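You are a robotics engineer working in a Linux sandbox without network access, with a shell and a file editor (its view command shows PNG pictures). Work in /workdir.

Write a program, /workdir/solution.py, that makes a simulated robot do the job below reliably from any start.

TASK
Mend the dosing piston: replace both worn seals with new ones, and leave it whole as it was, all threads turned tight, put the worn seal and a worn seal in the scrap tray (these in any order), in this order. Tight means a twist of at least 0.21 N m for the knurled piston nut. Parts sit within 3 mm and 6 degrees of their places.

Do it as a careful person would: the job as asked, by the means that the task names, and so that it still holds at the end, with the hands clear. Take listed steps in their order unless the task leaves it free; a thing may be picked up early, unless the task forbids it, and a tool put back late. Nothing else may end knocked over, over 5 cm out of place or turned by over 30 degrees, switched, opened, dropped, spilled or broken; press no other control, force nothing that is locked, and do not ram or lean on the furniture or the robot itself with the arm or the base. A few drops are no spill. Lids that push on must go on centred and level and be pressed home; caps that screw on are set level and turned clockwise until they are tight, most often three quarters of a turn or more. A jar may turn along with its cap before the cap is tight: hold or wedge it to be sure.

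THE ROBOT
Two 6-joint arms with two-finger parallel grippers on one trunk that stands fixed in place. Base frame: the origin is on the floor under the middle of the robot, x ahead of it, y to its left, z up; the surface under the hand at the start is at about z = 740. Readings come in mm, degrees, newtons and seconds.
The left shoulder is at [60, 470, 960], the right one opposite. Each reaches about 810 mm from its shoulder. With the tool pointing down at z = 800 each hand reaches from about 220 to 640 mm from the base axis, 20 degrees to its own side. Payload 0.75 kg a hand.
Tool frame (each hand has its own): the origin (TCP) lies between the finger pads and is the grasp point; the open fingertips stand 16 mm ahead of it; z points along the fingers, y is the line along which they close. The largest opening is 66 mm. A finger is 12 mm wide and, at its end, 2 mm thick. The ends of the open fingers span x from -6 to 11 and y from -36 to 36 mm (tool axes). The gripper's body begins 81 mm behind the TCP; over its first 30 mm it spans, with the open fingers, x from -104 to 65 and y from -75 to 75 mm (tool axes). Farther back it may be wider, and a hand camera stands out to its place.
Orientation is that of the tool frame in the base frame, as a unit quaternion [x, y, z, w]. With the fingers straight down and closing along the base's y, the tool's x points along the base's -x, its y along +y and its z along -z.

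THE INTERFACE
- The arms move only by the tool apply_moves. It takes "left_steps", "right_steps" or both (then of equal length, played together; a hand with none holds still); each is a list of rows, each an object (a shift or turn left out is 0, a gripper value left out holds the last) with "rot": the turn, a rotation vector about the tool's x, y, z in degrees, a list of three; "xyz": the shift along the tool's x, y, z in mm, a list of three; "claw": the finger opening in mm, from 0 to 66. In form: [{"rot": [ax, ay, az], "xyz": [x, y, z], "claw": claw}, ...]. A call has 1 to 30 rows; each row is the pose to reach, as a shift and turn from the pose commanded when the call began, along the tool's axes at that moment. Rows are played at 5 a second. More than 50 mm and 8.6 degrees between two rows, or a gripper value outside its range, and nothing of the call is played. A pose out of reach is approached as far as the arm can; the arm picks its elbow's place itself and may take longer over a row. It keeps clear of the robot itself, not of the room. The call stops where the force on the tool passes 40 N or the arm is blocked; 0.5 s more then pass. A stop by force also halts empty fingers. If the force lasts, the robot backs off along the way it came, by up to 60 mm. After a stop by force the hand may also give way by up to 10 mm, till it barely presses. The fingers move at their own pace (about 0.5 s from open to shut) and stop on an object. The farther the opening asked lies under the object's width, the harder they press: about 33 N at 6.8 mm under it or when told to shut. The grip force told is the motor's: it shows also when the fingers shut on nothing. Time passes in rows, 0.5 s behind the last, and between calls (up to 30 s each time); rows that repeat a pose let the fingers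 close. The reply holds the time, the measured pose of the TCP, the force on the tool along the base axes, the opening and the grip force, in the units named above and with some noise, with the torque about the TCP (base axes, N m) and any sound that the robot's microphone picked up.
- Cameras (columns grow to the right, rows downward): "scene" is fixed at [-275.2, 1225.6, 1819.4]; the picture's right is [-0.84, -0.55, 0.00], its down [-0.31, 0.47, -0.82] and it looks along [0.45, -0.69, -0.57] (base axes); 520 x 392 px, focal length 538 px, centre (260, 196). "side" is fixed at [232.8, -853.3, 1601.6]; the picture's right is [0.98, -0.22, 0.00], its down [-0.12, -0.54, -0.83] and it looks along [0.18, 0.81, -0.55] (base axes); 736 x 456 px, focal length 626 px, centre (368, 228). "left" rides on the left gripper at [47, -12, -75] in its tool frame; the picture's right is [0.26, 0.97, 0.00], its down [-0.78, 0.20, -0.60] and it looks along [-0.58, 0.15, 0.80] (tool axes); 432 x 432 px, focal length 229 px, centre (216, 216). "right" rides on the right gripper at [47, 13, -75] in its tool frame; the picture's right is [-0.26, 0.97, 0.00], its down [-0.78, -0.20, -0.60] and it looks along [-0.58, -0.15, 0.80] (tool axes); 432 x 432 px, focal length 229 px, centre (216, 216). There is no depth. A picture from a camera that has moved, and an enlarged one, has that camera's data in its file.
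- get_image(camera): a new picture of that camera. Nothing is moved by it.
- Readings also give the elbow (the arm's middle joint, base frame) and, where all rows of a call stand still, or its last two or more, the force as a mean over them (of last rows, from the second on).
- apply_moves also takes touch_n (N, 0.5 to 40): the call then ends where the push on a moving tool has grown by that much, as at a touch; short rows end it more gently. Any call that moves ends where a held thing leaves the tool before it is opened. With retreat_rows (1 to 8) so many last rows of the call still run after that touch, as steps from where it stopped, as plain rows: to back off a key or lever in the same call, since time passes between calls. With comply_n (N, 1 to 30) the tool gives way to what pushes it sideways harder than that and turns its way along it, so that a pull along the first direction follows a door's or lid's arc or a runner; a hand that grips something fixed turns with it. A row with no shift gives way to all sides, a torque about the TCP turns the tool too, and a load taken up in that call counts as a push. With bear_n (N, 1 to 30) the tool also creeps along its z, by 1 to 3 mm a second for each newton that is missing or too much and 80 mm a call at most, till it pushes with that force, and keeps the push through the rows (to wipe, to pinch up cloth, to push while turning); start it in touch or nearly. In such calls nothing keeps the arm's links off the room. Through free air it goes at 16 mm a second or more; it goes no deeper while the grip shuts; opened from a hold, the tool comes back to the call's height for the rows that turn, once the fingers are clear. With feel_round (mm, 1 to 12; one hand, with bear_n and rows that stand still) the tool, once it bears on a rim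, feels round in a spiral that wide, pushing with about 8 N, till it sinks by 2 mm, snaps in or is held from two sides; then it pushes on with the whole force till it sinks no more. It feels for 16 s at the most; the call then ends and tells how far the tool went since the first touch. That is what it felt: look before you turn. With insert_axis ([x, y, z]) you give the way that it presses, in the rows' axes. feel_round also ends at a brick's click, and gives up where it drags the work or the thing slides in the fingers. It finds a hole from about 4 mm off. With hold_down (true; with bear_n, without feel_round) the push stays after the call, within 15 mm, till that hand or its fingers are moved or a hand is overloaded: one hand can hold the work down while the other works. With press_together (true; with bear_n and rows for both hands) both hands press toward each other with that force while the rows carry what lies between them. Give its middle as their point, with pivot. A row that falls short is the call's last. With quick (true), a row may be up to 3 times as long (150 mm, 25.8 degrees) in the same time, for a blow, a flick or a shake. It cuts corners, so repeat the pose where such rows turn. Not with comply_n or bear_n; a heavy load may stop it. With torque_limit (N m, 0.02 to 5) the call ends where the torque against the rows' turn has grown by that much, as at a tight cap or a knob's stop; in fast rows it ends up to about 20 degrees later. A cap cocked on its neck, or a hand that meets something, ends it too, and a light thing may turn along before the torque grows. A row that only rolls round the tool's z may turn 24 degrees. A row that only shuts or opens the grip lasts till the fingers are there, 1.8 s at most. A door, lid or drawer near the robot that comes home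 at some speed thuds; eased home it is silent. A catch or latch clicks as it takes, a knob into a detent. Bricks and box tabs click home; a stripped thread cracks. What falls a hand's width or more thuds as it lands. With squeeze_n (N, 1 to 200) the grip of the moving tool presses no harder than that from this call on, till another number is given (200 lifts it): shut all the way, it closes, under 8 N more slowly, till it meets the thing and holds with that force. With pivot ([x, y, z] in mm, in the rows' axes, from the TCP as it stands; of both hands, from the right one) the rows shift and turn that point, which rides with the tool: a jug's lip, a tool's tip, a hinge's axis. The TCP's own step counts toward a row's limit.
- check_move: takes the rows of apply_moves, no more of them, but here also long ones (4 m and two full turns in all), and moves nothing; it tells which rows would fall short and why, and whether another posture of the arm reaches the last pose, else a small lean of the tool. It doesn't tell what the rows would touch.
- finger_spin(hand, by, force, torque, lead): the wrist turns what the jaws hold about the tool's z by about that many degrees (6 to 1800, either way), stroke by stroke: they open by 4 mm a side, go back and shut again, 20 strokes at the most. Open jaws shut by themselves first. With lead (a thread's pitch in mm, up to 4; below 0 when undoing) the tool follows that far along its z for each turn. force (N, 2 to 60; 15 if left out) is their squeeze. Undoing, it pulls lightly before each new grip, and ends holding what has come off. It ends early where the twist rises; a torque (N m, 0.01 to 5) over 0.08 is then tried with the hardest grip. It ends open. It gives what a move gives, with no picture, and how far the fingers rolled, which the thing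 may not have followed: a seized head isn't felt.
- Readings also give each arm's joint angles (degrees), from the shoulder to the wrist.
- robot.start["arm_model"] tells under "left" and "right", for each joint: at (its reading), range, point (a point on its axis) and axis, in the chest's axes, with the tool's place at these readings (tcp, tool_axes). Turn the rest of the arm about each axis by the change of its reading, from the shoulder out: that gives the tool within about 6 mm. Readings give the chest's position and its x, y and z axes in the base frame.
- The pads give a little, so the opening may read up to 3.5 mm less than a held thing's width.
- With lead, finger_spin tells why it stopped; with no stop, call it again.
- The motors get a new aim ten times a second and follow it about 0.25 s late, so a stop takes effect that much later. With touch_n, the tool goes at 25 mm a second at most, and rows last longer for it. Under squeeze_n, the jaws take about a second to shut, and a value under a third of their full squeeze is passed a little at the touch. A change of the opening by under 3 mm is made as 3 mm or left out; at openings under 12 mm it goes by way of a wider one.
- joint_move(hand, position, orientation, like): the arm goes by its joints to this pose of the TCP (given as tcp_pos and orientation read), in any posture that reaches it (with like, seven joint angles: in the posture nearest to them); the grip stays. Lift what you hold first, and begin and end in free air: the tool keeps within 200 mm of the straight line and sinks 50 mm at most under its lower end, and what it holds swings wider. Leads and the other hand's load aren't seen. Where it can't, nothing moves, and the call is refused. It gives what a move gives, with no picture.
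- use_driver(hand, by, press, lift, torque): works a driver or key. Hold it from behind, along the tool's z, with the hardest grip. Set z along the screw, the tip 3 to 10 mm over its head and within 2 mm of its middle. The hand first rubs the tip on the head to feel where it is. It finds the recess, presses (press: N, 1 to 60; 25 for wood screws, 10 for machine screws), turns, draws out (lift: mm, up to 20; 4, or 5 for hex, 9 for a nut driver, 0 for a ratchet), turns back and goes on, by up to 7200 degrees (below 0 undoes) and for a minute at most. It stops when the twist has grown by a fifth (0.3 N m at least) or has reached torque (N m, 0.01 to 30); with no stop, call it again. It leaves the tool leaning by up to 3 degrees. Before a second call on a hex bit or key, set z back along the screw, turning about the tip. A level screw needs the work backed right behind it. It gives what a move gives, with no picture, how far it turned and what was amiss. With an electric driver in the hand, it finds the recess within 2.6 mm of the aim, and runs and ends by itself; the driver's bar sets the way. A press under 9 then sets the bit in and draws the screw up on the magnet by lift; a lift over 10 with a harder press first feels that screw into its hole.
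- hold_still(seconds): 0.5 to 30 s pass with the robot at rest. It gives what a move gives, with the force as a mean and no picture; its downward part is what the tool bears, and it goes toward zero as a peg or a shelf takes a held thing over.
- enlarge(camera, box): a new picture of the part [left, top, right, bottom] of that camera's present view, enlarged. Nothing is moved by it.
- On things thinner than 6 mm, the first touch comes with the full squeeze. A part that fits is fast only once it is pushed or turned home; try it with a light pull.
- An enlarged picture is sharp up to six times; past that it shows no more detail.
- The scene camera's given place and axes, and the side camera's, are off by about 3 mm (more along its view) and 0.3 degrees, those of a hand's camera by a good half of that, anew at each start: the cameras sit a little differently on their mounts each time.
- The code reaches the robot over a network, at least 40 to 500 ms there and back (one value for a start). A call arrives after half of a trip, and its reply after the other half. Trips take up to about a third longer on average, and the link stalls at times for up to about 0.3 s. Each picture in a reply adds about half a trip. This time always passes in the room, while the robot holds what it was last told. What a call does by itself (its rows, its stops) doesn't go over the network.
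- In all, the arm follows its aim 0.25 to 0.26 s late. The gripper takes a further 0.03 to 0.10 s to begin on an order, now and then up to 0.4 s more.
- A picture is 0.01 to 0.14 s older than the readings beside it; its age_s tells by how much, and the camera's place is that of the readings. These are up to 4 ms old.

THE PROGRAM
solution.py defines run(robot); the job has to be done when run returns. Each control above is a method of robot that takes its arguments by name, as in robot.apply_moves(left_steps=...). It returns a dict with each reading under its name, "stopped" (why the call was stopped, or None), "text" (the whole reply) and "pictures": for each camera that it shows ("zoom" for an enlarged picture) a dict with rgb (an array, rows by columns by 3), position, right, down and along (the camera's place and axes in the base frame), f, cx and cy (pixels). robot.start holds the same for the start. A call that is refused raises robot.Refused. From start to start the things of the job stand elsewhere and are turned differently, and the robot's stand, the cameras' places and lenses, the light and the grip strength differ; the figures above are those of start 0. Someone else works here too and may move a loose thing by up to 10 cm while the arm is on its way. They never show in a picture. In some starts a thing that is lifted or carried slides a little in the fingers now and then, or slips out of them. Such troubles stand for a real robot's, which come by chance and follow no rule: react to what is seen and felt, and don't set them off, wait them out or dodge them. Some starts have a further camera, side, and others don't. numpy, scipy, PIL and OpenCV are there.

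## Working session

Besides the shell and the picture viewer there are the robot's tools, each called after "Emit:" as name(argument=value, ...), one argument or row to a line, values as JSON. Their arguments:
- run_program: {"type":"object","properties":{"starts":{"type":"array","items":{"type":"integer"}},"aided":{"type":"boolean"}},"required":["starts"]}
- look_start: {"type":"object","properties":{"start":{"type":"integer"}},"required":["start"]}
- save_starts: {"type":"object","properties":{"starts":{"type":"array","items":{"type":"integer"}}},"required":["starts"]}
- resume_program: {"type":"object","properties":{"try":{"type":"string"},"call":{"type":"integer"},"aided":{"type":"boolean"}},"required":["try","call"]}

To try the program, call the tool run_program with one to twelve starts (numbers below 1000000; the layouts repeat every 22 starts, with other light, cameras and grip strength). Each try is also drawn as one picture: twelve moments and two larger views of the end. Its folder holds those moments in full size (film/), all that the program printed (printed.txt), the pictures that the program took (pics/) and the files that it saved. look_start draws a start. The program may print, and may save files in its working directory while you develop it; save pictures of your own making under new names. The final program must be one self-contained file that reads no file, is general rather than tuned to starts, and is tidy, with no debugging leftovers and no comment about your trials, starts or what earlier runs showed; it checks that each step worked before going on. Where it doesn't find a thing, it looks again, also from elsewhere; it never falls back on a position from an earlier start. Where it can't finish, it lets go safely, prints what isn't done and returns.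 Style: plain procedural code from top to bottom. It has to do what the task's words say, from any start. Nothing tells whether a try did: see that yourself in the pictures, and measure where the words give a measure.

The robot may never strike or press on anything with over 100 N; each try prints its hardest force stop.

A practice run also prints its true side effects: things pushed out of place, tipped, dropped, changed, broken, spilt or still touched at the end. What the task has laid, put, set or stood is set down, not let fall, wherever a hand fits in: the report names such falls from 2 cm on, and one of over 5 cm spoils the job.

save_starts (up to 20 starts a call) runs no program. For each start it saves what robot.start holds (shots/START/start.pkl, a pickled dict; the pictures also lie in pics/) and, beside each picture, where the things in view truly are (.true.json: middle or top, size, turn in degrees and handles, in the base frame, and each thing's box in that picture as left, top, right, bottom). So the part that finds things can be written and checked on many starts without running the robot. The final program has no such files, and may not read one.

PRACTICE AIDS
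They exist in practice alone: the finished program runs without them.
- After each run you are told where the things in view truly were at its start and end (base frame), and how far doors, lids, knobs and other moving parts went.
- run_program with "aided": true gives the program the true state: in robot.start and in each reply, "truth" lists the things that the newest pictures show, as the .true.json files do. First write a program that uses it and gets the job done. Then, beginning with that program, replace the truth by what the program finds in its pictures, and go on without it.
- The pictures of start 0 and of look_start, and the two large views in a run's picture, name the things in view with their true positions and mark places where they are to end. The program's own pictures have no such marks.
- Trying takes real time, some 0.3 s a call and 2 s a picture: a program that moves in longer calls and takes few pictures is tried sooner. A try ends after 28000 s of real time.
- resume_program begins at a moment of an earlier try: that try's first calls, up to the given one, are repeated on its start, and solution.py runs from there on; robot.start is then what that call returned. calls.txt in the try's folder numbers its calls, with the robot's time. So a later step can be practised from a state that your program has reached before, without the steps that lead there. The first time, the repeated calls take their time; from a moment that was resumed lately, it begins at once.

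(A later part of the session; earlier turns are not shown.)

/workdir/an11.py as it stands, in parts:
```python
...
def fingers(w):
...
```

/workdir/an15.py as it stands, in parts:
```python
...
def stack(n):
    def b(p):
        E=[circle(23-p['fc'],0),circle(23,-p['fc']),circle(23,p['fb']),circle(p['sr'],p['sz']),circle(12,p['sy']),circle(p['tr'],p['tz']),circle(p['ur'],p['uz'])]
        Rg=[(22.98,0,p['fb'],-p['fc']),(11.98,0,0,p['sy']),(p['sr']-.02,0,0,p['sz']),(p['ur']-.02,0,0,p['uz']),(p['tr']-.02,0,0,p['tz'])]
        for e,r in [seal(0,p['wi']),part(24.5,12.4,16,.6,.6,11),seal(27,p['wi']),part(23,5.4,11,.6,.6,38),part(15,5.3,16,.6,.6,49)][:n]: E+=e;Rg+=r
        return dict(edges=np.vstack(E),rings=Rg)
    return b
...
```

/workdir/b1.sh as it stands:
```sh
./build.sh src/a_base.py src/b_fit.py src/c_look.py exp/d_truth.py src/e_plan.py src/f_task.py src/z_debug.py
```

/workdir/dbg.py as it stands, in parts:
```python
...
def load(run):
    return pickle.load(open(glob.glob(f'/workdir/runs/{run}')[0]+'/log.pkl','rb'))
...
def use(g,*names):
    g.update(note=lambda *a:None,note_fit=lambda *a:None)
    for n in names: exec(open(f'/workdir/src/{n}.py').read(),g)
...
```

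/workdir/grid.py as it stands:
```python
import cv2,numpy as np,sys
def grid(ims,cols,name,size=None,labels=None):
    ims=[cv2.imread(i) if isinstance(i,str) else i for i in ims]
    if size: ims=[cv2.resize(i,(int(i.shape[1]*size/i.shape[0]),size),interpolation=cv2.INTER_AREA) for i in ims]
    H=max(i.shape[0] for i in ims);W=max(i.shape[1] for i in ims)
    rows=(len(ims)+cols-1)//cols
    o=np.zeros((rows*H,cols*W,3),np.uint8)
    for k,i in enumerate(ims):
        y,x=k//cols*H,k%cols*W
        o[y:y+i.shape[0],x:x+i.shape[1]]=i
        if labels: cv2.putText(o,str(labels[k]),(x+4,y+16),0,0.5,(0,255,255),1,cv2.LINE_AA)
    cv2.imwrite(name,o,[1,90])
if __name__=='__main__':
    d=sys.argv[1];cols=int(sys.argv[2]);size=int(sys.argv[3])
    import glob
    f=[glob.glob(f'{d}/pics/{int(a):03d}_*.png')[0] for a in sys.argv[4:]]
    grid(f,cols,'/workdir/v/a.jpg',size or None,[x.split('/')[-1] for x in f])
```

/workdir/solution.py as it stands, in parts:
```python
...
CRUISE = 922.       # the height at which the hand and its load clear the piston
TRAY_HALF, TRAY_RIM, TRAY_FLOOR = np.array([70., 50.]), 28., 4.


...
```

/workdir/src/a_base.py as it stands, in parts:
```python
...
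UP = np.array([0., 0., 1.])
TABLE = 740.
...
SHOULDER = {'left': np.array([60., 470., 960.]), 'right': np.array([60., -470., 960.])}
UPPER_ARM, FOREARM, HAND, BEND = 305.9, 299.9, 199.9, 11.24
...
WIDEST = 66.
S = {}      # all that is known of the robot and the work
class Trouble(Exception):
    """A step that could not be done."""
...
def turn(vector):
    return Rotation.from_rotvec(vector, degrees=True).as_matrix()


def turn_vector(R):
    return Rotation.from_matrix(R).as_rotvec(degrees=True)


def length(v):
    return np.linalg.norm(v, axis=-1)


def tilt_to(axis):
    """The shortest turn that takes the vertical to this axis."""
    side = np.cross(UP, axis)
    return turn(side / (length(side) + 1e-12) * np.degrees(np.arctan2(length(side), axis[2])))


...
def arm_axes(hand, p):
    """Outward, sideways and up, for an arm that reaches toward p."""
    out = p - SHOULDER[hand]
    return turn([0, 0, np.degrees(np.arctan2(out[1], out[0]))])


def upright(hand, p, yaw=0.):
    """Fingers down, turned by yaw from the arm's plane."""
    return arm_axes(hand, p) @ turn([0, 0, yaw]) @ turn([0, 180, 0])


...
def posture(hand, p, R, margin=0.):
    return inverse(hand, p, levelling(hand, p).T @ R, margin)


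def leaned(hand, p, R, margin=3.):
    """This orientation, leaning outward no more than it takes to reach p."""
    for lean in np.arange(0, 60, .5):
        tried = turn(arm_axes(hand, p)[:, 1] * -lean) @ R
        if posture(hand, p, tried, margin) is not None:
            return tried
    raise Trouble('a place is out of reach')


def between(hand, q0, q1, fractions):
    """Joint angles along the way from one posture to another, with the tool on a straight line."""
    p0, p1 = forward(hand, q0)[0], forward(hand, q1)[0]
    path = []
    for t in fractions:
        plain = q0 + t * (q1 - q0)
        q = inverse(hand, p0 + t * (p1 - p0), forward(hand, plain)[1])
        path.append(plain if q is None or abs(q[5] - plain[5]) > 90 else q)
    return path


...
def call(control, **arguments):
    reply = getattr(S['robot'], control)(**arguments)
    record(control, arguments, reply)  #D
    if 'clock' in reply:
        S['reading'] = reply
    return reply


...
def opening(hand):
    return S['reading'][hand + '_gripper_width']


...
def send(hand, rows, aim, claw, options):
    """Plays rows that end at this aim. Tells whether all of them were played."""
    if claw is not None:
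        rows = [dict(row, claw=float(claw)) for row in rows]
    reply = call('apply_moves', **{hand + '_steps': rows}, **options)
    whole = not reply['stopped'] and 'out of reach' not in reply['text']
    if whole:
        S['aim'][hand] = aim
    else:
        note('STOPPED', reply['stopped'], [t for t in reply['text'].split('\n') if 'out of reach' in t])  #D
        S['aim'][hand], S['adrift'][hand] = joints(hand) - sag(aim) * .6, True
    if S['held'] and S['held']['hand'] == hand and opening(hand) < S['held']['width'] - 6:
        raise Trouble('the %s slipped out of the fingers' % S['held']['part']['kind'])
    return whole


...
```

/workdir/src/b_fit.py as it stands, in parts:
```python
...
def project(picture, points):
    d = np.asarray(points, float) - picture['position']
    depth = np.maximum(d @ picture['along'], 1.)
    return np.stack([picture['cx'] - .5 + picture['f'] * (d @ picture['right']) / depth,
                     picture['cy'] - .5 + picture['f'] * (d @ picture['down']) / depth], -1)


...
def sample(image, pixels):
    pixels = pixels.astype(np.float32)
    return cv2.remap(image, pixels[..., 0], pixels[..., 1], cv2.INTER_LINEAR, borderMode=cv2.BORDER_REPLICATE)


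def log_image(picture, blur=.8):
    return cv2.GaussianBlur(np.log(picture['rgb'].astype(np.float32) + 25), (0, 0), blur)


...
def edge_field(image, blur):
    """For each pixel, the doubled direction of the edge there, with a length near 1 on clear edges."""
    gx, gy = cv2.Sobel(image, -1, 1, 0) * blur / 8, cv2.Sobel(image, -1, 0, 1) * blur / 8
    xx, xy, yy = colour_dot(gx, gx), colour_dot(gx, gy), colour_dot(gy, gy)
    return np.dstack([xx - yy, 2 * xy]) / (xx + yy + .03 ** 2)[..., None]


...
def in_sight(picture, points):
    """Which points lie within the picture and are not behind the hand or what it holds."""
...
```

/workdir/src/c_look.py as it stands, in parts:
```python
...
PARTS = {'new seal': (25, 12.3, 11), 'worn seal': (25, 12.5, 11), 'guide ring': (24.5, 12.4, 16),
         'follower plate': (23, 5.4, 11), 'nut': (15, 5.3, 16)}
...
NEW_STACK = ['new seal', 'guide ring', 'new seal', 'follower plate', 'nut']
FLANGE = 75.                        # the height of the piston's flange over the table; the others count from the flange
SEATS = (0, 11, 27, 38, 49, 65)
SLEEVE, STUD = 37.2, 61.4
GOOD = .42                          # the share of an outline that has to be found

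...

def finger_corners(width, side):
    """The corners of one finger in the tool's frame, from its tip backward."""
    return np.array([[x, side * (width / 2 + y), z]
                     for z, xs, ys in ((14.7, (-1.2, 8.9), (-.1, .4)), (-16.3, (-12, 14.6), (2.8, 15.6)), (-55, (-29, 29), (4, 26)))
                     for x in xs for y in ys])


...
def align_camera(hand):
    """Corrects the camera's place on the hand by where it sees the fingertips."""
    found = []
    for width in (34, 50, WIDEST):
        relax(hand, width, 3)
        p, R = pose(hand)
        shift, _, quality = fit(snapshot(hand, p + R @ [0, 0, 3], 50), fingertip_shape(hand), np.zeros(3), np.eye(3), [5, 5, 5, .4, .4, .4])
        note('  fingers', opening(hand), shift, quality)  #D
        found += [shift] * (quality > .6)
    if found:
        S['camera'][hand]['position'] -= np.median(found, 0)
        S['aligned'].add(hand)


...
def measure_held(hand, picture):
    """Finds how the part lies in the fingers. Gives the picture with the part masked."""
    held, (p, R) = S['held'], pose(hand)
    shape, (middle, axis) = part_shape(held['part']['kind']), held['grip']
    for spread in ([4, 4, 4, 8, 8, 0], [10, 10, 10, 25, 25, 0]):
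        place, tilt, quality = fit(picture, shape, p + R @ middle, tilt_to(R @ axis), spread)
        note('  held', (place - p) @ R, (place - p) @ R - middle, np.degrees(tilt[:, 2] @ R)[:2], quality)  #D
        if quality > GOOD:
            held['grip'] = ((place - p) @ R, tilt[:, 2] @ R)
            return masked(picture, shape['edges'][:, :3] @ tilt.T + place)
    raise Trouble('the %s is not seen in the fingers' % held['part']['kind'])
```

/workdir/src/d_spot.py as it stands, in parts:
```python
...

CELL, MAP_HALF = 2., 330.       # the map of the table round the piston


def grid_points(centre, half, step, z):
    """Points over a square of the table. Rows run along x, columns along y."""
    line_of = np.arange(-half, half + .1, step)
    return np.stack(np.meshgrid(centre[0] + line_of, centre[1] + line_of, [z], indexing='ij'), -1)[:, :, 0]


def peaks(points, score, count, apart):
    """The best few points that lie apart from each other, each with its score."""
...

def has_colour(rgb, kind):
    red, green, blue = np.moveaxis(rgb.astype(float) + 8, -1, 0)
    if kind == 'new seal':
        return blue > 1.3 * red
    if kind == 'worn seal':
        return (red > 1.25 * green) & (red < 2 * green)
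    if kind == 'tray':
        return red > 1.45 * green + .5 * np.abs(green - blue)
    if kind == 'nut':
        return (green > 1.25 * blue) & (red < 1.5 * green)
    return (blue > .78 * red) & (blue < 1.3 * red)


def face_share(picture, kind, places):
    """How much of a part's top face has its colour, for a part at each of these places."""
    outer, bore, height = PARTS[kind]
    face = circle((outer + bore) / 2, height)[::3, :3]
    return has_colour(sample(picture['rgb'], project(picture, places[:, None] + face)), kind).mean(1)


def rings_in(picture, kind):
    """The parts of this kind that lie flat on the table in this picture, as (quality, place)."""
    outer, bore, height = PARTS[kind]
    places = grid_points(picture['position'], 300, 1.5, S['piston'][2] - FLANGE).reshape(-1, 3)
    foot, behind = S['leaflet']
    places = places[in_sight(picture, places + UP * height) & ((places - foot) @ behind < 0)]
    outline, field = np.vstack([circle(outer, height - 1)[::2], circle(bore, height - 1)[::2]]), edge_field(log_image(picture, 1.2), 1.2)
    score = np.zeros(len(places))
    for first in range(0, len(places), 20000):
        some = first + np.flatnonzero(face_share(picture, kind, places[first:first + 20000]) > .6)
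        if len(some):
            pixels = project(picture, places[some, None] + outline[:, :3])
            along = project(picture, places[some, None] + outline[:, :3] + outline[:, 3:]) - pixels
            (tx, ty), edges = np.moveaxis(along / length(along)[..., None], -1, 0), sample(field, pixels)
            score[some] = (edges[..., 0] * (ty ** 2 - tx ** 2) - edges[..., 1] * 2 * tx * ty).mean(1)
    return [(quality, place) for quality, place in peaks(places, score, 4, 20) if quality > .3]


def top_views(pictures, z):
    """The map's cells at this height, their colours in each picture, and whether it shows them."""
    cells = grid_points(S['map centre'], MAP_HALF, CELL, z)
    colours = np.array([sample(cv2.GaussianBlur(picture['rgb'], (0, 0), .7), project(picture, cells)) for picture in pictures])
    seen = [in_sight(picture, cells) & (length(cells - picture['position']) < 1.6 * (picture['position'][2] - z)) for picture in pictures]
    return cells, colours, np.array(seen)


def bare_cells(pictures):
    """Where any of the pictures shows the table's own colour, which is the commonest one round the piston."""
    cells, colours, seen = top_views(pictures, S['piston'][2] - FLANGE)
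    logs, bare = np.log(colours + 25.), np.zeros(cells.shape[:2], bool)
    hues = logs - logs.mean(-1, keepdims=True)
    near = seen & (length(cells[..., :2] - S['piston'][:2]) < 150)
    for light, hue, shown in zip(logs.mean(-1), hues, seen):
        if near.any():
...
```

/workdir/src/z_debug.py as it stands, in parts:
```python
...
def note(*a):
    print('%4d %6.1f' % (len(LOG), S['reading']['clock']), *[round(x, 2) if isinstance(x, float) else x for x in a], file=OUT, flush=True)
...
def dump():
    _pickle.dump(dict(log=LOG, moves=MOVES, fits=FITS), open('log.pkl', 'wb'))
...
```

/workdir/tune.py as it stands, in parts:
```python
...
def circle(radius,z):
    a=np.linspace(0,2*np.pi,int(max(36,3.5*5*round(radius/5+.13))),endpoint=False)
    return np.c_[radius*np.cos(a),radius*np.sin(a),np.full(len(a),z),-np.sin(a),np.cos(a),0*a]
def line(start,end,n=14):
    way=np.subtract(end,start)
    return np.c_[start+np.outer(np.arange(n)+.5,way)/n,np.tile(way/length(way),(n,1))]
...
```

View /workdir/v/a.jpg

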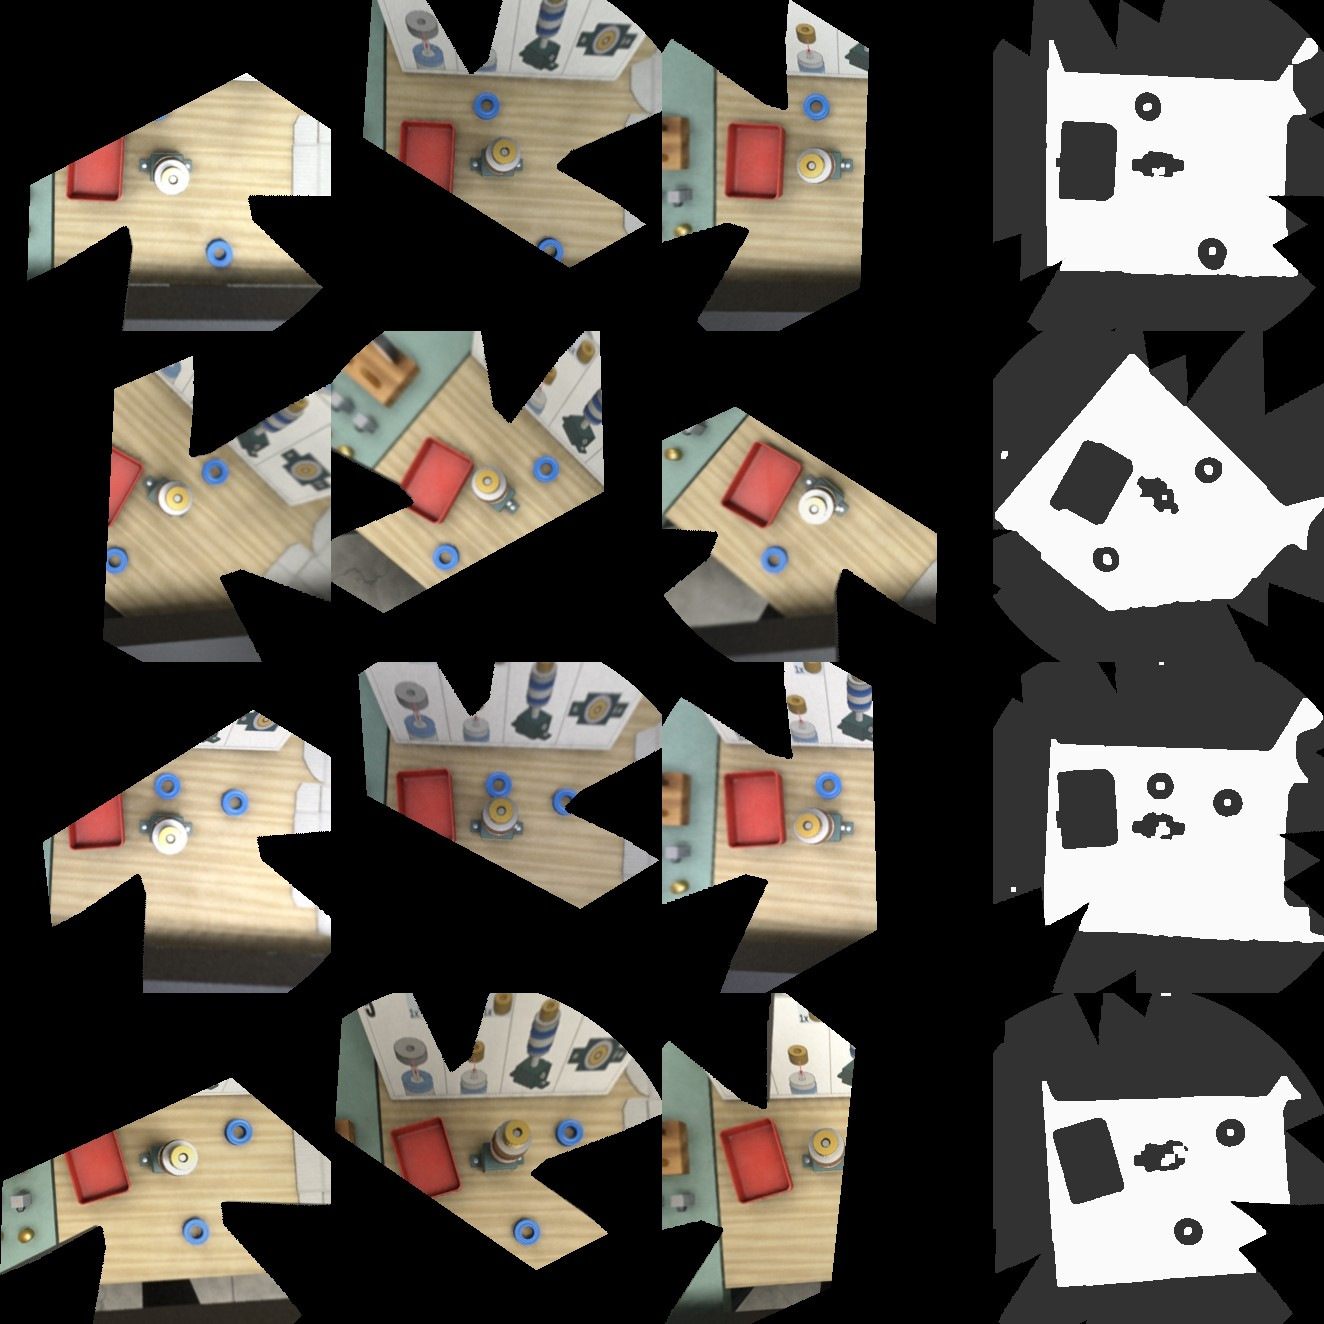

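```bash
cd /workdir; python3 - <<'E'
s=open('src/a_base.py').read()
a=s.index('def leaned'); b=s.index('def between')
s=s[:a]+'''def within_reach(hand, p, R, about=None, margin=1.):
    """This pose, leaning outward about a point no more than it takes to reach it."""
    about, side = p if about is None else about, arm_axes(hand, p)[:, 1]
    for lean in np.arange(0, 60, .5):
        tried = about + turn(side * -lean) @ (p - about), turn(side * -lean) @ R
        if posture(hand, *tried, margin) is not None:
            return tried
    raise Trouble('a place is out of reach')


'''+s[b:]
s=s.replace('''    reply = getattr(S['robot'], control)(**arguments)
''','''    try:
        reply = getattr(S['robot'], control)(**arguments)
    except S['robot'].Refused as refusal:
        raise Trouble('a call was refused (%s)' % refusal)
''')
s=s.replace('''    if S['held'] and S['held']['hand'] == hand and opening(hand) < S['held']['width'] - 6:
        raise Trouble('the %s slipped out of the fingers' % S['held']['part']['kind'])
''','''    if S['held'] and opening(hand) < S['held']['width'] - 8:
        kind, S['held'] = S['held']['kind'], None
        raise Trouble('the %s slipped out of the fingers' % kind)
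''')
open('src/a_base.py','w').write(s)

s=open('src/c_look.py').read()
s=s.replace("held['part']['kind']","held['kind']").replace("        S['aligned'].add(hand)\n","")
s=s.replace('''GOOD = .42 ''','''TRAY_HALF, TRAY_RIM, TRAY_FLOOR = np.array([70., 50.]), 28., 4.
GOOD = .42 ''')
s=s.replace('''def finger_corners''','''def tray_shape():
    (x, y), z = TRAY_HALF, TRAY_RIM - 1.5
    return {'edges': np.vstack([line(*ends) for side in (-1, 1) for ends in (([10 - x, side * y, z], [x - 10, side * y, z]),
                                                                            ([side * x, 10 - y, z], [side * x, y - 10, z]))])}


def finger_corners''')
open('src/c_look.py','w').write(s)

s=open('src/d_spot.py').read()
s=s.replace("CELL, MAP_HALF = 2., 330.       # the map of the table round the piston\n\n\n","CELL, MAP_HALF = 2., 330.       # the map of the table round the piston\n\n\n")
a=s.index('def face_share')
s=s[:a]+'''def face_share(picture, kind, places):
    """How much of a part's top face has its colour, for a part at each of these places."""
    outer, bore, height = PARTS[kind]
    face = circle((outer + bore) / 2, height)[::3, :3]
    return has_colour(sample(picture['rgb'], project(picture, places[:, None] + face)), kind).mean(1)


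def ring_scores(picture, kind, places):
    """How well a part that lies flat at each of these places would fit the picture."""
    outer, bore, height = PARTS[kind]
    outline, field = np.vstack([circle(outer, height - 1)[::2], circle(bore, height - 1)[::2]]), edge_field(log_image(picture, 1.2), 1.2)
    score, seen = np.zeros(len(places)), np.flatnonzero(in_sight(picture, places + UP * height))
    for first in range(0, len(seen), 20000):
        some = seen[first:first + 20000]
        some = some[face_share(picture, kind, places[some]) > .6]
        if len(some):
            pixels = project(picture, places[some, None] + outline[:, :3])
            along = project(picture, places[some, None] + outline[:, :3] + outline[:, 3:]) - pixels
            (tx, ty), edges = np.moveaxis(along / length(along)[..., None], -1, 0), sample(field, pixels)
            score[some] = (edges[..., 0] * (ty ** 2 - tx ** 2) - edges[..., 1] * 2 * tx * ty).mean(1)
    return score


def map_cells(height=0.):
    return grid_points(S['piston'], MAP_HALF, CELL, S['piston'][2] - FLANGE + height)


def top_views(pictures, cells):
    """The colour of each cell in each picture, and whether the picture shows it."""
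    colours = [sample(cv2.GaussianBlur(picture['rgb'], (0, 0), .7), project(picture, cells)) for picture in pictures]
    seen = [in_sight(picture, cells) & (length(cells - picture['position']) < 1.6 * (picture['position'][2] - TABLE)) for picture in pictures]
    return np.array(colours), np.array(seen)


def table_cells(pictures):
    """The cells that show bare table, by the commonest colour round the piston, and those that show white paper."""
    cells = map_cells()
    colours, seen = top_views(pictures, cells)
    near, logs = seen & (length(cells[..., :2] - S['piston'][:2]) < 150), np.log(colours + 25.)
    if not near.any():
        raise Trouble('the table is not seen')
    light, hue = logs.mean(-1), logs - logs.mean(-1, keepdims=True)
    light, hue = light - np.median(light[near]), hue - np.median(hue[near], 0)
    bare = (seen & (length(hue) < .11) & (light > -.6)).any(0).astype(np.uint8)
    bare = cv2.morphologyEx(cv2.medianBlur(bare, 3), cv2.MORPH_OPEN, np.ones((5, 5), np.uint8))
    _, patches, sizes, _ = cv2.connectedComponentsWithStats(bare)
    bare = (bare > 0) & (sizes[patches, cv2.CC_STAT_AREA] > 800)
    return bare, ~bare & (seen & (hue[..., 0] - hue[..., 1] > -.17) & (hue[..., 2] > .08) & (light > -.3)).any(0)


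def leaflet_in(bare, paper):
    """The foot of the leaflet behind the piston: its middle, its axes and half its width."""
    border = map_cells()[paper & (cv2.dilate(bare.astype(np.uint8), np.ones((5, 5), np.uint8)) > 0)] - S['piston']
    best = (0, S['piston'] + [MAP_HALF, 0, 0], np.eye(3), MAP_HALF)
    for angle in range(-65, 66):
        axes = turn([0, 0, angle])
        back, sideways = (border @ axes[:, :2]).T
        for depth in range(70, 260, 3):
            along = sideways[np.abs(back - depth) < 3.5]
            if len(along) > max(best[0], 60):
                low, high = min(along.min(), -150), max(along.max(), 120)
                best = (len(along), S['piston'] + axes @ [depth - 2, (low + high) / 2, 0], axes, (high - low) / 2 + 15)
    note('  leaflet', best[0], best[1] - S['piston'], turn_vector(best[2])[2], best[3])  #D
    return best[1:]


def tray_in(pictures):
    """The middle and the axes of the red tray, or None."""
    cells = map_cells(TRAY_RIM - 3)
    colours, seen = top_views(pictures, cells)
    votes = (np.where(has_colour(colours, 'tray'), 1, -.7) * seen).sum(0) / np.maximum(seen.sum(0), 1)
    patch, best = grid_points([0, 0], 90, CELL, 0), (.4, None)
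    for angle in range(0, 180, 2):
        axes = turn([0, 0, angle])
        shape = (np.abs(patch @ axes[:, :2]) < TRAY_HALF).all(-1)
        cover = cv2.filter2D(votes.astype(np.float32), -1, (shape / shape.sum()).astype(np.float32), borderType=cv2.BORDER_CONSTANT)
        if cover.max() > best[0]:
            best = (cover.max(), (cells[cover > cover.max() - .003].mean(0) - UP * (TRAY_RIM - 3), axes))
    note('  tray', best[0], best[1] and best[1][0], best[1] and turn_vector(best[1][1])[2])  #D
    return best[1]


def in_tray(places):
    centre, axes = S['tray']
    return (np.abs((places - centre) @ axes[:, :2]) < TRAY_HALF - 18).all(-1)


def parts_in(pictures, bare, kinds):
    """These parts, as far as the pictures show them on the table or in the tray."""
    places = map_cells()[cv2.distanceTransform((~bare).astype(np.uint8), cv2.DIST_L2, 5) * CELL < 55]
    places = places[length(places[:, :2] - S['piston'][:2]) > 38]
    places[in_tray(places), 2] += TRAY_FLOOR
    parts = []
    for kind in [kind for kind in PARTS if kind in kinds]:
        score = np.max([ring_scores(picture, kind, places) for picture in pictures], 0)
        for other in parts:
            score[length(places - other['place']) < 22] = 0
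        for quality, place in peaks(places, score, kinds.count(kind), 30):
            note('  spotted', kind, place, quality)  #D
            if quality > .5:
                parts.append({'kind': kind, 'place': place})
    return parts
'''
s=s.replace("has_colour(rgb, kind)","has_colour(rgb, kind)")
open('src/d_spot.py','w').write(s)
E
cat > src/e_plan.py <<'E'


# ---------------------------------------------------------------- reach and room

CRUISE, LOOKOUT = 922., 1035.       # heights at which the hand clears the piston, and the leaflet too
HOVER = 55.
SLIGHT_LEANS, ALL_LEANS = range(-8, 15, 2), range(-28, 41, 2)


def box_points(xs, ys, zs):
    return np.stack(np.meshgrid(*[np.linspace(a, b, int((b - a) / 12) + 2) for a, b in (xs, ys, zs)]), -1).reshape(-1, 3)


def hand_points(width):
    """Points all over the gripper, in the tool's frame: rail, camera, bracket, motor and fingers."""
    points = [box_points((-29, 29), (-75, 75), (-102, -76)), box_points((20, 66), (-25, 25), (-98, -74)),
              box_points((-110, -35), (-25, 25), (-137, -96)), box_points((-36, 36), (-27, 27), (-200, -100))]
    for side in (-1, 1):
        corners = finger_corners(width, side)
        points += [np.linspace(corners[k], corners[k + 4], 8) for k in range(8)] + [corners[8:] - [0, 0, 12]]
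    return np.vstack(points)


def clearance(points, target):
    """The least distance from these points to the robot's platform and the things on the table, but for one at the target."""
    height = points[:, 2] - (S['piston'][2] - FLANGE)
    posts = [(S['piston'], radius, top) for radius, top in ((55, 8), (39, 37), (25, FLANGE + SEATS[min(S['count'], 4)]), (14, FLANGE + SEATS[-1]))]
    posts += [(part['place'], PARTS[part['kind']][0], 17) for part in S['loose'] if length((part['place'] - target)[:2]) > 15]
    gaps = [np.maximum(length(points[:, :2] - place[:2]) - radius, height - top) for place, radius, top in posts]
    centre, axes = S['tray']
    gaps.append(np.maximum(np.abs((np.abs((points - centre) @ axes[:, :2]) - TRAY_HALF + 1.5).max(1)) - 1.5, height - TRAY_RIM))
    foot, axes, half = S['leaflet']
    behind, sideways = ((points - foot) @ axes[:, :2]).T
    gaps.append(np.max([.3 * height - behind, np.abs(sideways) - half, height - 270], 0))
    gaps.append(np.maximum(points[:, 0] - 182, np.abs(height - 73) - 22))
    return np.min(gaps)


def grip_for(kind, lean=0.):
    """Where a part's base and its axis lie in the tool's frame when it is taken with this lean."""
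    sine, cosine = np.sin(np.radians(lean)), np.cos(np.radians(lean))
    axis = np.array([-sine, 0, -cosine])
    pad = np.array([0 if kind == 'nut' else 3.5, 0, 11.5])
    return pad - axis * (2.5 + .32 * PARTS[kind][2] + 3 * abs(sine)), axis


def lean_of(grip):
    return np.degrees(np.arccos(min(1, -grip[1][2])))


def holding_pose(hand, place, grip, yaw):
    """The pose in which a part that is held with this grip stands level at this place."""
    R = upright(hand, place, yaw)
    R = tilt_to(R @ grip[1]).T @ R
    return place - R @ grip[0], R


def wide_for(kind, place=None):
    """The opening of the fingers round a part."""
    return min(56 if place is not None and in_tray(place) else WIDEST, 2 * PARTS[kind][0] + 20)


def best_way(hand, kind, place, grips):
    """The easiest way to take or leave a part at this place, with its cost, which is endless if there is no room or reach."""
    ways = [(3 * lean_of(grip) + .15 * abs(yaw), grip, yaw) for grip in grips for yaw in range(-150, 151, 10)]
    body, best = hand_points(wide_for(kind, place)), {'cost': np.inf}
    for cost, grip, yaw in sorted(ways, key=lambda way: way[0]):
        if cost >= best['cost']:
            break
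        p, R = holding_pose(hand, place, grip, yaw)
        if length(p - HAND * R[:, 2] - SHOULDER[hand]) > 640 or any(posture(hand, p + up * UP, R, 4) is None for up in (-5, 30)):
            continue
        room = clearance(body @ R.T + p, place)
        for up in (HOVER, 2 * HOVER) if room > 3 else ():
            above, turned = within_reach(hand, p + up * UP, R)
            room = min(room, clearance(body @ turned.T + above, place))
        cost += 10 * max(0, 20 - room)
        if room > 3 and cost < best['cost']:
            best = {'cost': cost, 'hand': hand, 'place': place, 'grip': grip, 'yaw': yaw, 'room': room}
    return best


def cheapest(ways):
    return min([{'cost': np.inf}] + list(ways), key=lambda way: way['cost'])


def piston_grips(kind):
    """The grips with which the working hand can put this part on the piston."""
    hand, top = S['worker'], S['piston'] + UP * (STUD + 5)
    if kind == 'nut':
        return {hand: [grip_for(kind)]}
    grips = [grip_for(kind, lean) for lean in SLIGHT_LEANS]
    return {hand: [grip for grip in grips if posture(hand, *holding_pose(hand, top, grip, 0), 1) is not None] or grips[-1:]}


def tray_spots():
    """The free ends of the tray, and its middle."""
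    centre, axes = S['tray']
    spots = []
    for along in (-28, 28, 0):
        spot = centre + axes @ [along, 0, TRAY_FLOOR]
        nearest = min([np.inf] + [length((part['place'] - spot)[:2]) for part in S['loose'] if in_tray(part['place'])])
        if not 10 < nearest < 50:
            spots.append((spot + UP * 11 * (nearest <= 10), 150 * (along == 0 or nearest <= 10)))
    return spots


def tray_way(hand, grips):
    ways = [(best_way(hand, 'worn seal', spot, grips), extra) for spot, extra in tray_spots()]
    return cheapest(dict(way, cost=way['cost'] + extra) for way, extra in ways)


def tray_grips():
    """The grips with which each hand can lay a worn seal in the tray about as well as can be."""
    grips = [grip_for('worn seal', lean) for lean in ALL_LEANS[::2]]
    costs = {hand: [tray_way(hand, [grip])['cost'] for grip in grips] for hand in SHOULDER}
    limit = min(min(row) for row in costs.values()) + 70
    return {hand: [grip for grip, cost in zip(grips, costs[hand]) if cost < limit] for hand in SHOULDER}


def taking_way(kind, place, grips):
    """The easiest way to take a part with one of the grips that are listed for each hand."""
    ways = [best_way(hand, kind, place, grips[hand]) for hand in grips]
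    return cheapest(dict(way, cost=way['cost'] + 60 * (way.get('hand') != S['active'])) for way in ways)


def parking_way(hand, kind, grip, grips):
    """The way to a free spot of the table where this grip can leave a part, and one of those grips can take it again."""
    spots, room = S['spots']
    for part in S['loose']:
        room = np.minimum(room, length(spots[:, :2] - part['place'][:2]) - PARTS[part['kind']][0])
    away = length(spots[:, :2] - S['piston'][:2])
    reach = np.max([length(spots[:, :2] - SHOULDER[arm][:2]) for arm in (hand, min(grips, key=lambda arm: -len(grips[arm])))], 0)
    costs = 6 * np.maximum(0, 55 - room) + 2 * np.maximum(0, 125 - away) + np.maximum(0, reach - 560) + .15 * away
    best, count, S['count'] = {'cost': np.inf}, S['count'], len(NEW_STACK)
    for score, spot in peaks(spots, np.where((room > 36) & (away > 85), 1000 - costs, 0), 40, 18):
        if 1000 - score + 3 * lean_of(grip) < best['cost']:
            way = best_way(hand, kind, spot, [grip])
            if 1000 - score + way['cost'] < best['cost']:
                again = min(1000, cheapest(best_way(arm, kind, spot, grips[arm]) for arm in grips)['cost'])
                best = cheapest([best, dict(way, cost=1000 - score + way['cost'] + again)])
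    S['count'] = count
    return best
E
cat > an18.py <<'E'
from dbg import *
import time,sys
use(globals(),'a_base','b_fit','c_look','d_spot','e_plan')
LAY={}
for i in range(22):
    T=[t for f in glob.glob(f'/workdir/shots/{i}/pics/*.true.json') for t in json.load(open(f))['things']]
    g=lambda n:np.unique([t['centre'] for t in T if t['name']==n],axis=0)
    P=np.r_[g('guide ring')[0][:2],815]; ty=[t['yaw'] for t in T if t['name']=='guide ring'][0]+90
    tr=[t for t in T if t['name']=='scrap tray']; lf=g('piston leaflet')
    if not tr: print(i,'no tray'); continue
    A=turn([0,0,ty]); depth=((lf[0]-P)@A)[0]-92 if len(lf) else 135
    S.update(piston=P,count=0,tilt={h:np.eye(3) for h in SHOULDER},loose=[{'kind':'new seal','place':np.r_[c[:2],740]} for c in g('new seal')],
      tray=(np.r_[tr[0]['centre'][:2],740],turn([0,0,tr[0]['yaw']+90])),leaflet=(P+A@[depth,0,0],A,165))
    S['worker']=S['active']=min(SHOULDER,key=lambda x:length(P-SHOULDER[x])); t0=time.time()
    f=lambda w:'none' if w['cost']==np.inf else '%s c%d l%d y%d r%d'%(w['hand'][0],w['cost'],-np.degrees(np.arcsin(w['grip'][1][0])),w['yaw'],w['room'])
    s='%2d d%d%s'%(i,depth,'' if len(lf) else '?')
    for part in S['loose']:
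        s+=' ||'
        for S['count'] in (0,2):
            w=taking_way('new seal',part['place'],piston_grips('new seal'))
            if w['cost']>150: w=cheapest([w,taking_way('new seal',part['place'],{h:[grip_for('new seal',l) for l in ALL_LEANS] for h in SHOULDER})]); s+=' F'
            s+=' '+f(w)+';'
    t1=time.time(); S['count']=5; S['loose']=[]; G=tray_grips(); w=cheapest(tray_way(h,G[h]) for h in G)
    s+=' TRAY %d/%d '%(len(G['left']),len(G['right']))+f(w)
    if w['cost']<np.inf:
        S['loose']=[{'kind':'worn seal','place':w['place']}]; G=tray_grips(); s+=', '+f(cheapest(tray_way(h,G[h]) for h in G))
    print(s,'%.0f %.0f'%(t1-t0,time.time()-t1))
E
python3 an18.py
```

```text
 0 d135? || l c0 l0 y0 r45; l c0 l0 y0 r45; || F none; F none; TRAY 10/0 l c146 l0 y0 r5, l c146 l0 y0 r5 0 3
 1 d135? || l c0 l0 y0 r37; l c0 l0 y0 r37; || F l c194 l24 y20 r8; F l c210 l22 y20 r5; TRAY 10/0 l c150 l0 y30 r5, l c150 l0 y30 r5 1 3
 2 d135? || F l c47 l16 y0 r45; F l c47 l16 y0 r45; || F r c69 l0 y-60 r26; F r c69 l0 y-60 r26; TRAY 10/0 l c149 l0 y20 r5, l c149 l0 y20 r5 0 3
3 no tray
4 no tray
5 no tray
 6 d135? || l c0 l0 y0 r37; l c0 l0 y0 r37; || l c42 l14 y0 r33; l c42 l14 y0 r33; TRAY 10/0 l c152 l0 y40 r5, l c152 l0 y40 r5 0 3
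 7 d165 || r c0 l0 y0 r41; r c0 l0 y0 r41; || r c4 l0 y-30 r20; r c25 l6 y-30 r19; TRAY 4/6 l c189 l12 y0 r4, l c294 l12 y0 r9 0 1
 8 d135? || l c39 l-4 y-130 r19; l c91 l0 y10 r10; || l c118 l-2 y80 r9; l c148 l0 y-50 r5; TRAY 10/0 l c147 l0 y10 r5, l c147 l0 y10 r5 1 3
 9 d135? || r c3 l0 y-20 r22; r c3 l0 y-20 r22; || r c123 l-8 y110 r11; r c142 l-8 y120 r9; TRAY 6/10 r c150 l0 y0 r20, r c150 l0 y0 r22 0 2
10 d135? || l c15 l0 y-100 r20; l c15 l0 y-100 r20; || F l c49 l16 y0 r19; F l c49 l16 y10 r27; TRAY 10/0 l c152 l0 y40 r5, l c152 l0 y40 r5 0 3
11 d135? || l c0 l0 y0 r27; l c0 l0 y0 r27; || l c0 l0 y0 r25; l c0 l0 y0 r25; TRAY 10/0 l c146 l0 y0 r5, l c159 l0 y40 r4 0 2
12 d135? || l c52 l12 y-110 r21; l c52 l12 y-110 r21; || F none; F none; TRAY 10/0 l c146 l0 y0 r5, l c146 l0 y0 r5 1 3
13 d135? || l c29 l-6 y0 r18; l c31 l-6 y0 r18; || F r c87 l-4 y-100 r20; F r c106 l-10 y-110 r22; TRAY 10/0 l c149 l0 y20 r5, l c149 l0 y20 r5 1 3
14 no tray
15 d135? || F l c116 l-14 y-150 r14; F l c161 l14 y30 r8; || l c97 l0 y-150 r12; l c98 l2 y-150 r13; TRAY 10/0 l c146 l0 y0 r5, l c149 l0 y20 r5 1 3
16 d135? || l c12 l4 y0 r32; l c12 l4 y0 r32; || F r c60 l0 y0 r23; F r c60 l0 y0 r23; TRAY 10/0 l c149 l0 y20 r5, l c149 l0 y20 r5 0 3
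17 d135? || l c30 l10 y0 r63; l c30 l10 y0 r63; || F l c171 l16 y30 r8; F l c183 l16 y30 r6; TRAY 10/0 l c146 l0 y0 r5, l c149 l0 y-20 r5 0 2
18 d135? || l c12 l4 y0 r21; l c12 l4 y0 r21; || F r c78 l0 y120 r24; F r c78 l0 y120 r24; TRAY 0/10 r c149 l0 y-20 r5, r c149 l0 y-20 r5 0 3
19 d135? || F l c47 l16 y0 r39; F l c47 l16 y0 r39; || l c46 l-8 y-150 r21; l c86 l-8 y-150 r15; TRAY 10/0 l c146 l0 y0 r5, l c149 l0 y-20 r5 0 3
20 d135? || l c1 l0 y10 r20; l c1 l0 y10 r20; || l c30 l10 y0 r20; l c36 l10 y0 r19; TRAY 10/0 l c146 l0 y0 r5, l c146 l0 y0 r5 0 3
21 no tray
```

```bash
cd /workdir; sed -i 's/150 \* (along == 0/300 * (along == 0/' src/e_plan.py; cat > an19.py <<'E'
from dbg import *
use(globals(),'a_base','b_fit','c_look','d_spot','e_plan')
def top_views(pictures,cells):
    return np.array([sample(p['rgb'],project(p,cells)) for p in pictures]),np.array([in_sight(p,cells) for p in pictures])
LAY={}; ims=[]
for i in range(22):
    st=pickle.load(open(f'shots/{i}/start.pkl','rb'))
    T=[t for f in glob.glob(f'/workdir/shots/{i}/pics/*.true.json') for t in json.load(open(f))['things']]
    g=lambda n:np.unique([t['centre'] for t in T if t['name']==n],axis=0)
    S['piston']=P=np.r_[g('guide ring')[0][:2],815]
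    pictures=[st['pictures'][c] for c in ('scene','side') if c in st['pictures']]
    B=[table_cells([p]) for p in pictures]; bare=np.any([b[0] for b in B],0); paper=np.any([b[1] for b in B],0)&~bare
    lf=leaflet_in(bare,paper); tr=tray_in(pictures[-1:]) or tray_in(pictures[:1])
    t=[t for t in T if t['name']=='scrap tray']
    if t: tr=(np.r_[t[0]['centre'][:2],740],turn([0,0,t[0]['yaw']+90]))
    LAY[i]=dict(P=P,leaflet=lf,tray=tr,seals=g('new seal'))
    print(i,int(((lf[0]-P)@lf[1])[0]),int(turn_vector(lf[1])[2]),[int(((lf[0]-s)@lf[1])[0]) for s in g('new seal')],end=' | ')
    if i in (0,1,17,15): ims.append(np.ascontiguousarray(top_views(pictures,map_cells())[0][-1][::-1,::-1,::-1]))
pickle.dump(LAY,open('lay.pkl','wb')); grid(ims,4,'v/a.jpg')
E
python3 an19.py; python3 - <<'E'
s=open('/workdir/an18.py').read()
a=s.index('LAY={}'); b=s.index("    S['worker']")
s=s[:a]+'''LAY=pickle.load(open('lay.pkl','rb'))
for i in ([int(a) for a in sys.argv[1:]] or range(22)):
    L=LAY[i]; P=L['P']; depth=((L['leaflet'][0]-P)@L['leaflet'][1])[0]; lf=[1]
    S.update(piston=P,count=0,tilt={h:np.eye(3) for h in SHOULDER},loose=[{'kind':'new seal','place':np.r_[c[:2],740]} for c in L['seals']],tray=L['tray'] or (P+[0,150,0],np.eye(3)),leaflet=L['leaflet'])
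'''+s[b:]
open('/workdir/an18.py','w').write(s)
E
echo; python3 an18.py 0 1 3 4 5 7 8 9 12 14 15 17 21
```

```text
0 184 3 [329, 92] | 1 184 3 [335, 76] | 2 137 0 [166, 63] | 3 158 3 [262, 234] | 4 185 0 [303, 125] | 5 167 0 [114, 86] | 6 122 3 [231, 151] | 7 158 -40 [307, 161] | 8 136 -4 [226, 88] | 9 167 -50 [327, 63] | 10 188 -4 [218, 136] | 11 173 -2 [282, 159] | 12 176 -2 [342, 62] | 13 188 2 [304, 140] | 14 128 0 [222, 71] | 15 182 4 [110, 101] | 16 121 -3 [264, 73] | 17 161 0 [211, 82] | 18 152 0 [147, 82] | 19 163 2 [134, 73] | 20 134 -4 [301, 107] | 21 104 -32 [-6, 23] | 
 0 d184 || l c0 l0 y0 r45; l c0 l0 y0 r45; || F none; F none; TRAY 10/0 l c146 l0 y0 r5, l c146 l0 y0 r5 0 3
 1 d184 || l c0 l0 y0 r37; l c0 l0 y0 r37; || l c13 l0 y-90 r23; l c13 l0 y-90 r22; TRAY 10/0 l c150 l0 y30 r5, l c150 l0 y30 r5 0 3
 3 d158 || l c0 l0 y0 r32; l c0 l0 y0 r32; || F l c139 l28 y70 r15; F l c139 l28 y70 r15; TRAY 10/0 l c149 l0 y20 r5, l c149 l0 y20 r5 2 3
 4 d185 || l c0 l0 y0 r27; l c0 l0 y0 r27; || F l c62 l20 y20 r25; F l c62 l20 y20 r22; TRAY 10/0 l c146 l0 y0 r5, l c149 l0 y20 r5 0 3
 5 d167 || l c0 l0 y0 r51; l c0 l0 y0 r51; || F l c150 l0 y70 r5; F l c164 l0 y-110 r5; TRAY 10/0 l c146 l0 y0 r5, l c146 l0 y0 r5 1 3
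 7 d158 || r c0 l0 y0 r41; r c0 l0 y0 r41; || r c4 l0 y-30 r20; r c25 l6 y-30 r19; TRAY 4/6 l c189 l12 y0 r4, l c444 l12 y0 r9 0 1
 8 d136 || l c39 l-4 y-130 r19; l c91 l0 y10 r10; || l c116 l-6 y80 r11; l c148 l0 y-50 r5; TRAY 10/0 l c147 l0 y10 r5, l c147 l0 y10 r5 1 3
 9 d167 || r c3 l0 y-20 r22; r c3 l0 y-20 r22; || r c18 l0 y120 r21; r c46 l0 y120 r17; TRAY 6/10 r c151 l0 y-50 r5, r c153 l0 y-50 r5 0 3
12 d176 || l c52 l12 y-110 r21; l c52 l12 y-110 r21; || l c44 l-4 y-90 r18; l c44 l-4 y-90 r18; TRAY 10/0 l c146 l0 y0 r5, l c146 l0 y0 r5 1 3
14 d128 || l c30 l-4 y-120 r20; l c50 l-8 y-130 r19; || l c19 l0 y130 r21; l c46 l2 y-60 r16; TRAY 10/0 l c146 l0 y0 r5, l c147 l0 y-10 r5 1 3
15 d182 || F l c116 l-14 y-150 r14; F l c161 l14 y30 r8; || l c24 l-4 y80 r20; l c42 l-8 y80 r19; TRAY 10/0 l c146 l0 y0 r5, l c149 l0 y20 r5 1 3
17 d161 || l c30 l10 y0 r63; l c30 l10 y0 r63; || F l c171 l16 y30 r8; F l c183 l16 y30 r6; TRAY 10/0 l c146 l0 y0 r5, l c146 l0 y0 r5 0 3
21 d104 || F none; F none; || F none; F none; TRAY 10/0 l c146 l0 y0 r5, l c146 l0 y0 r5 2 3
```

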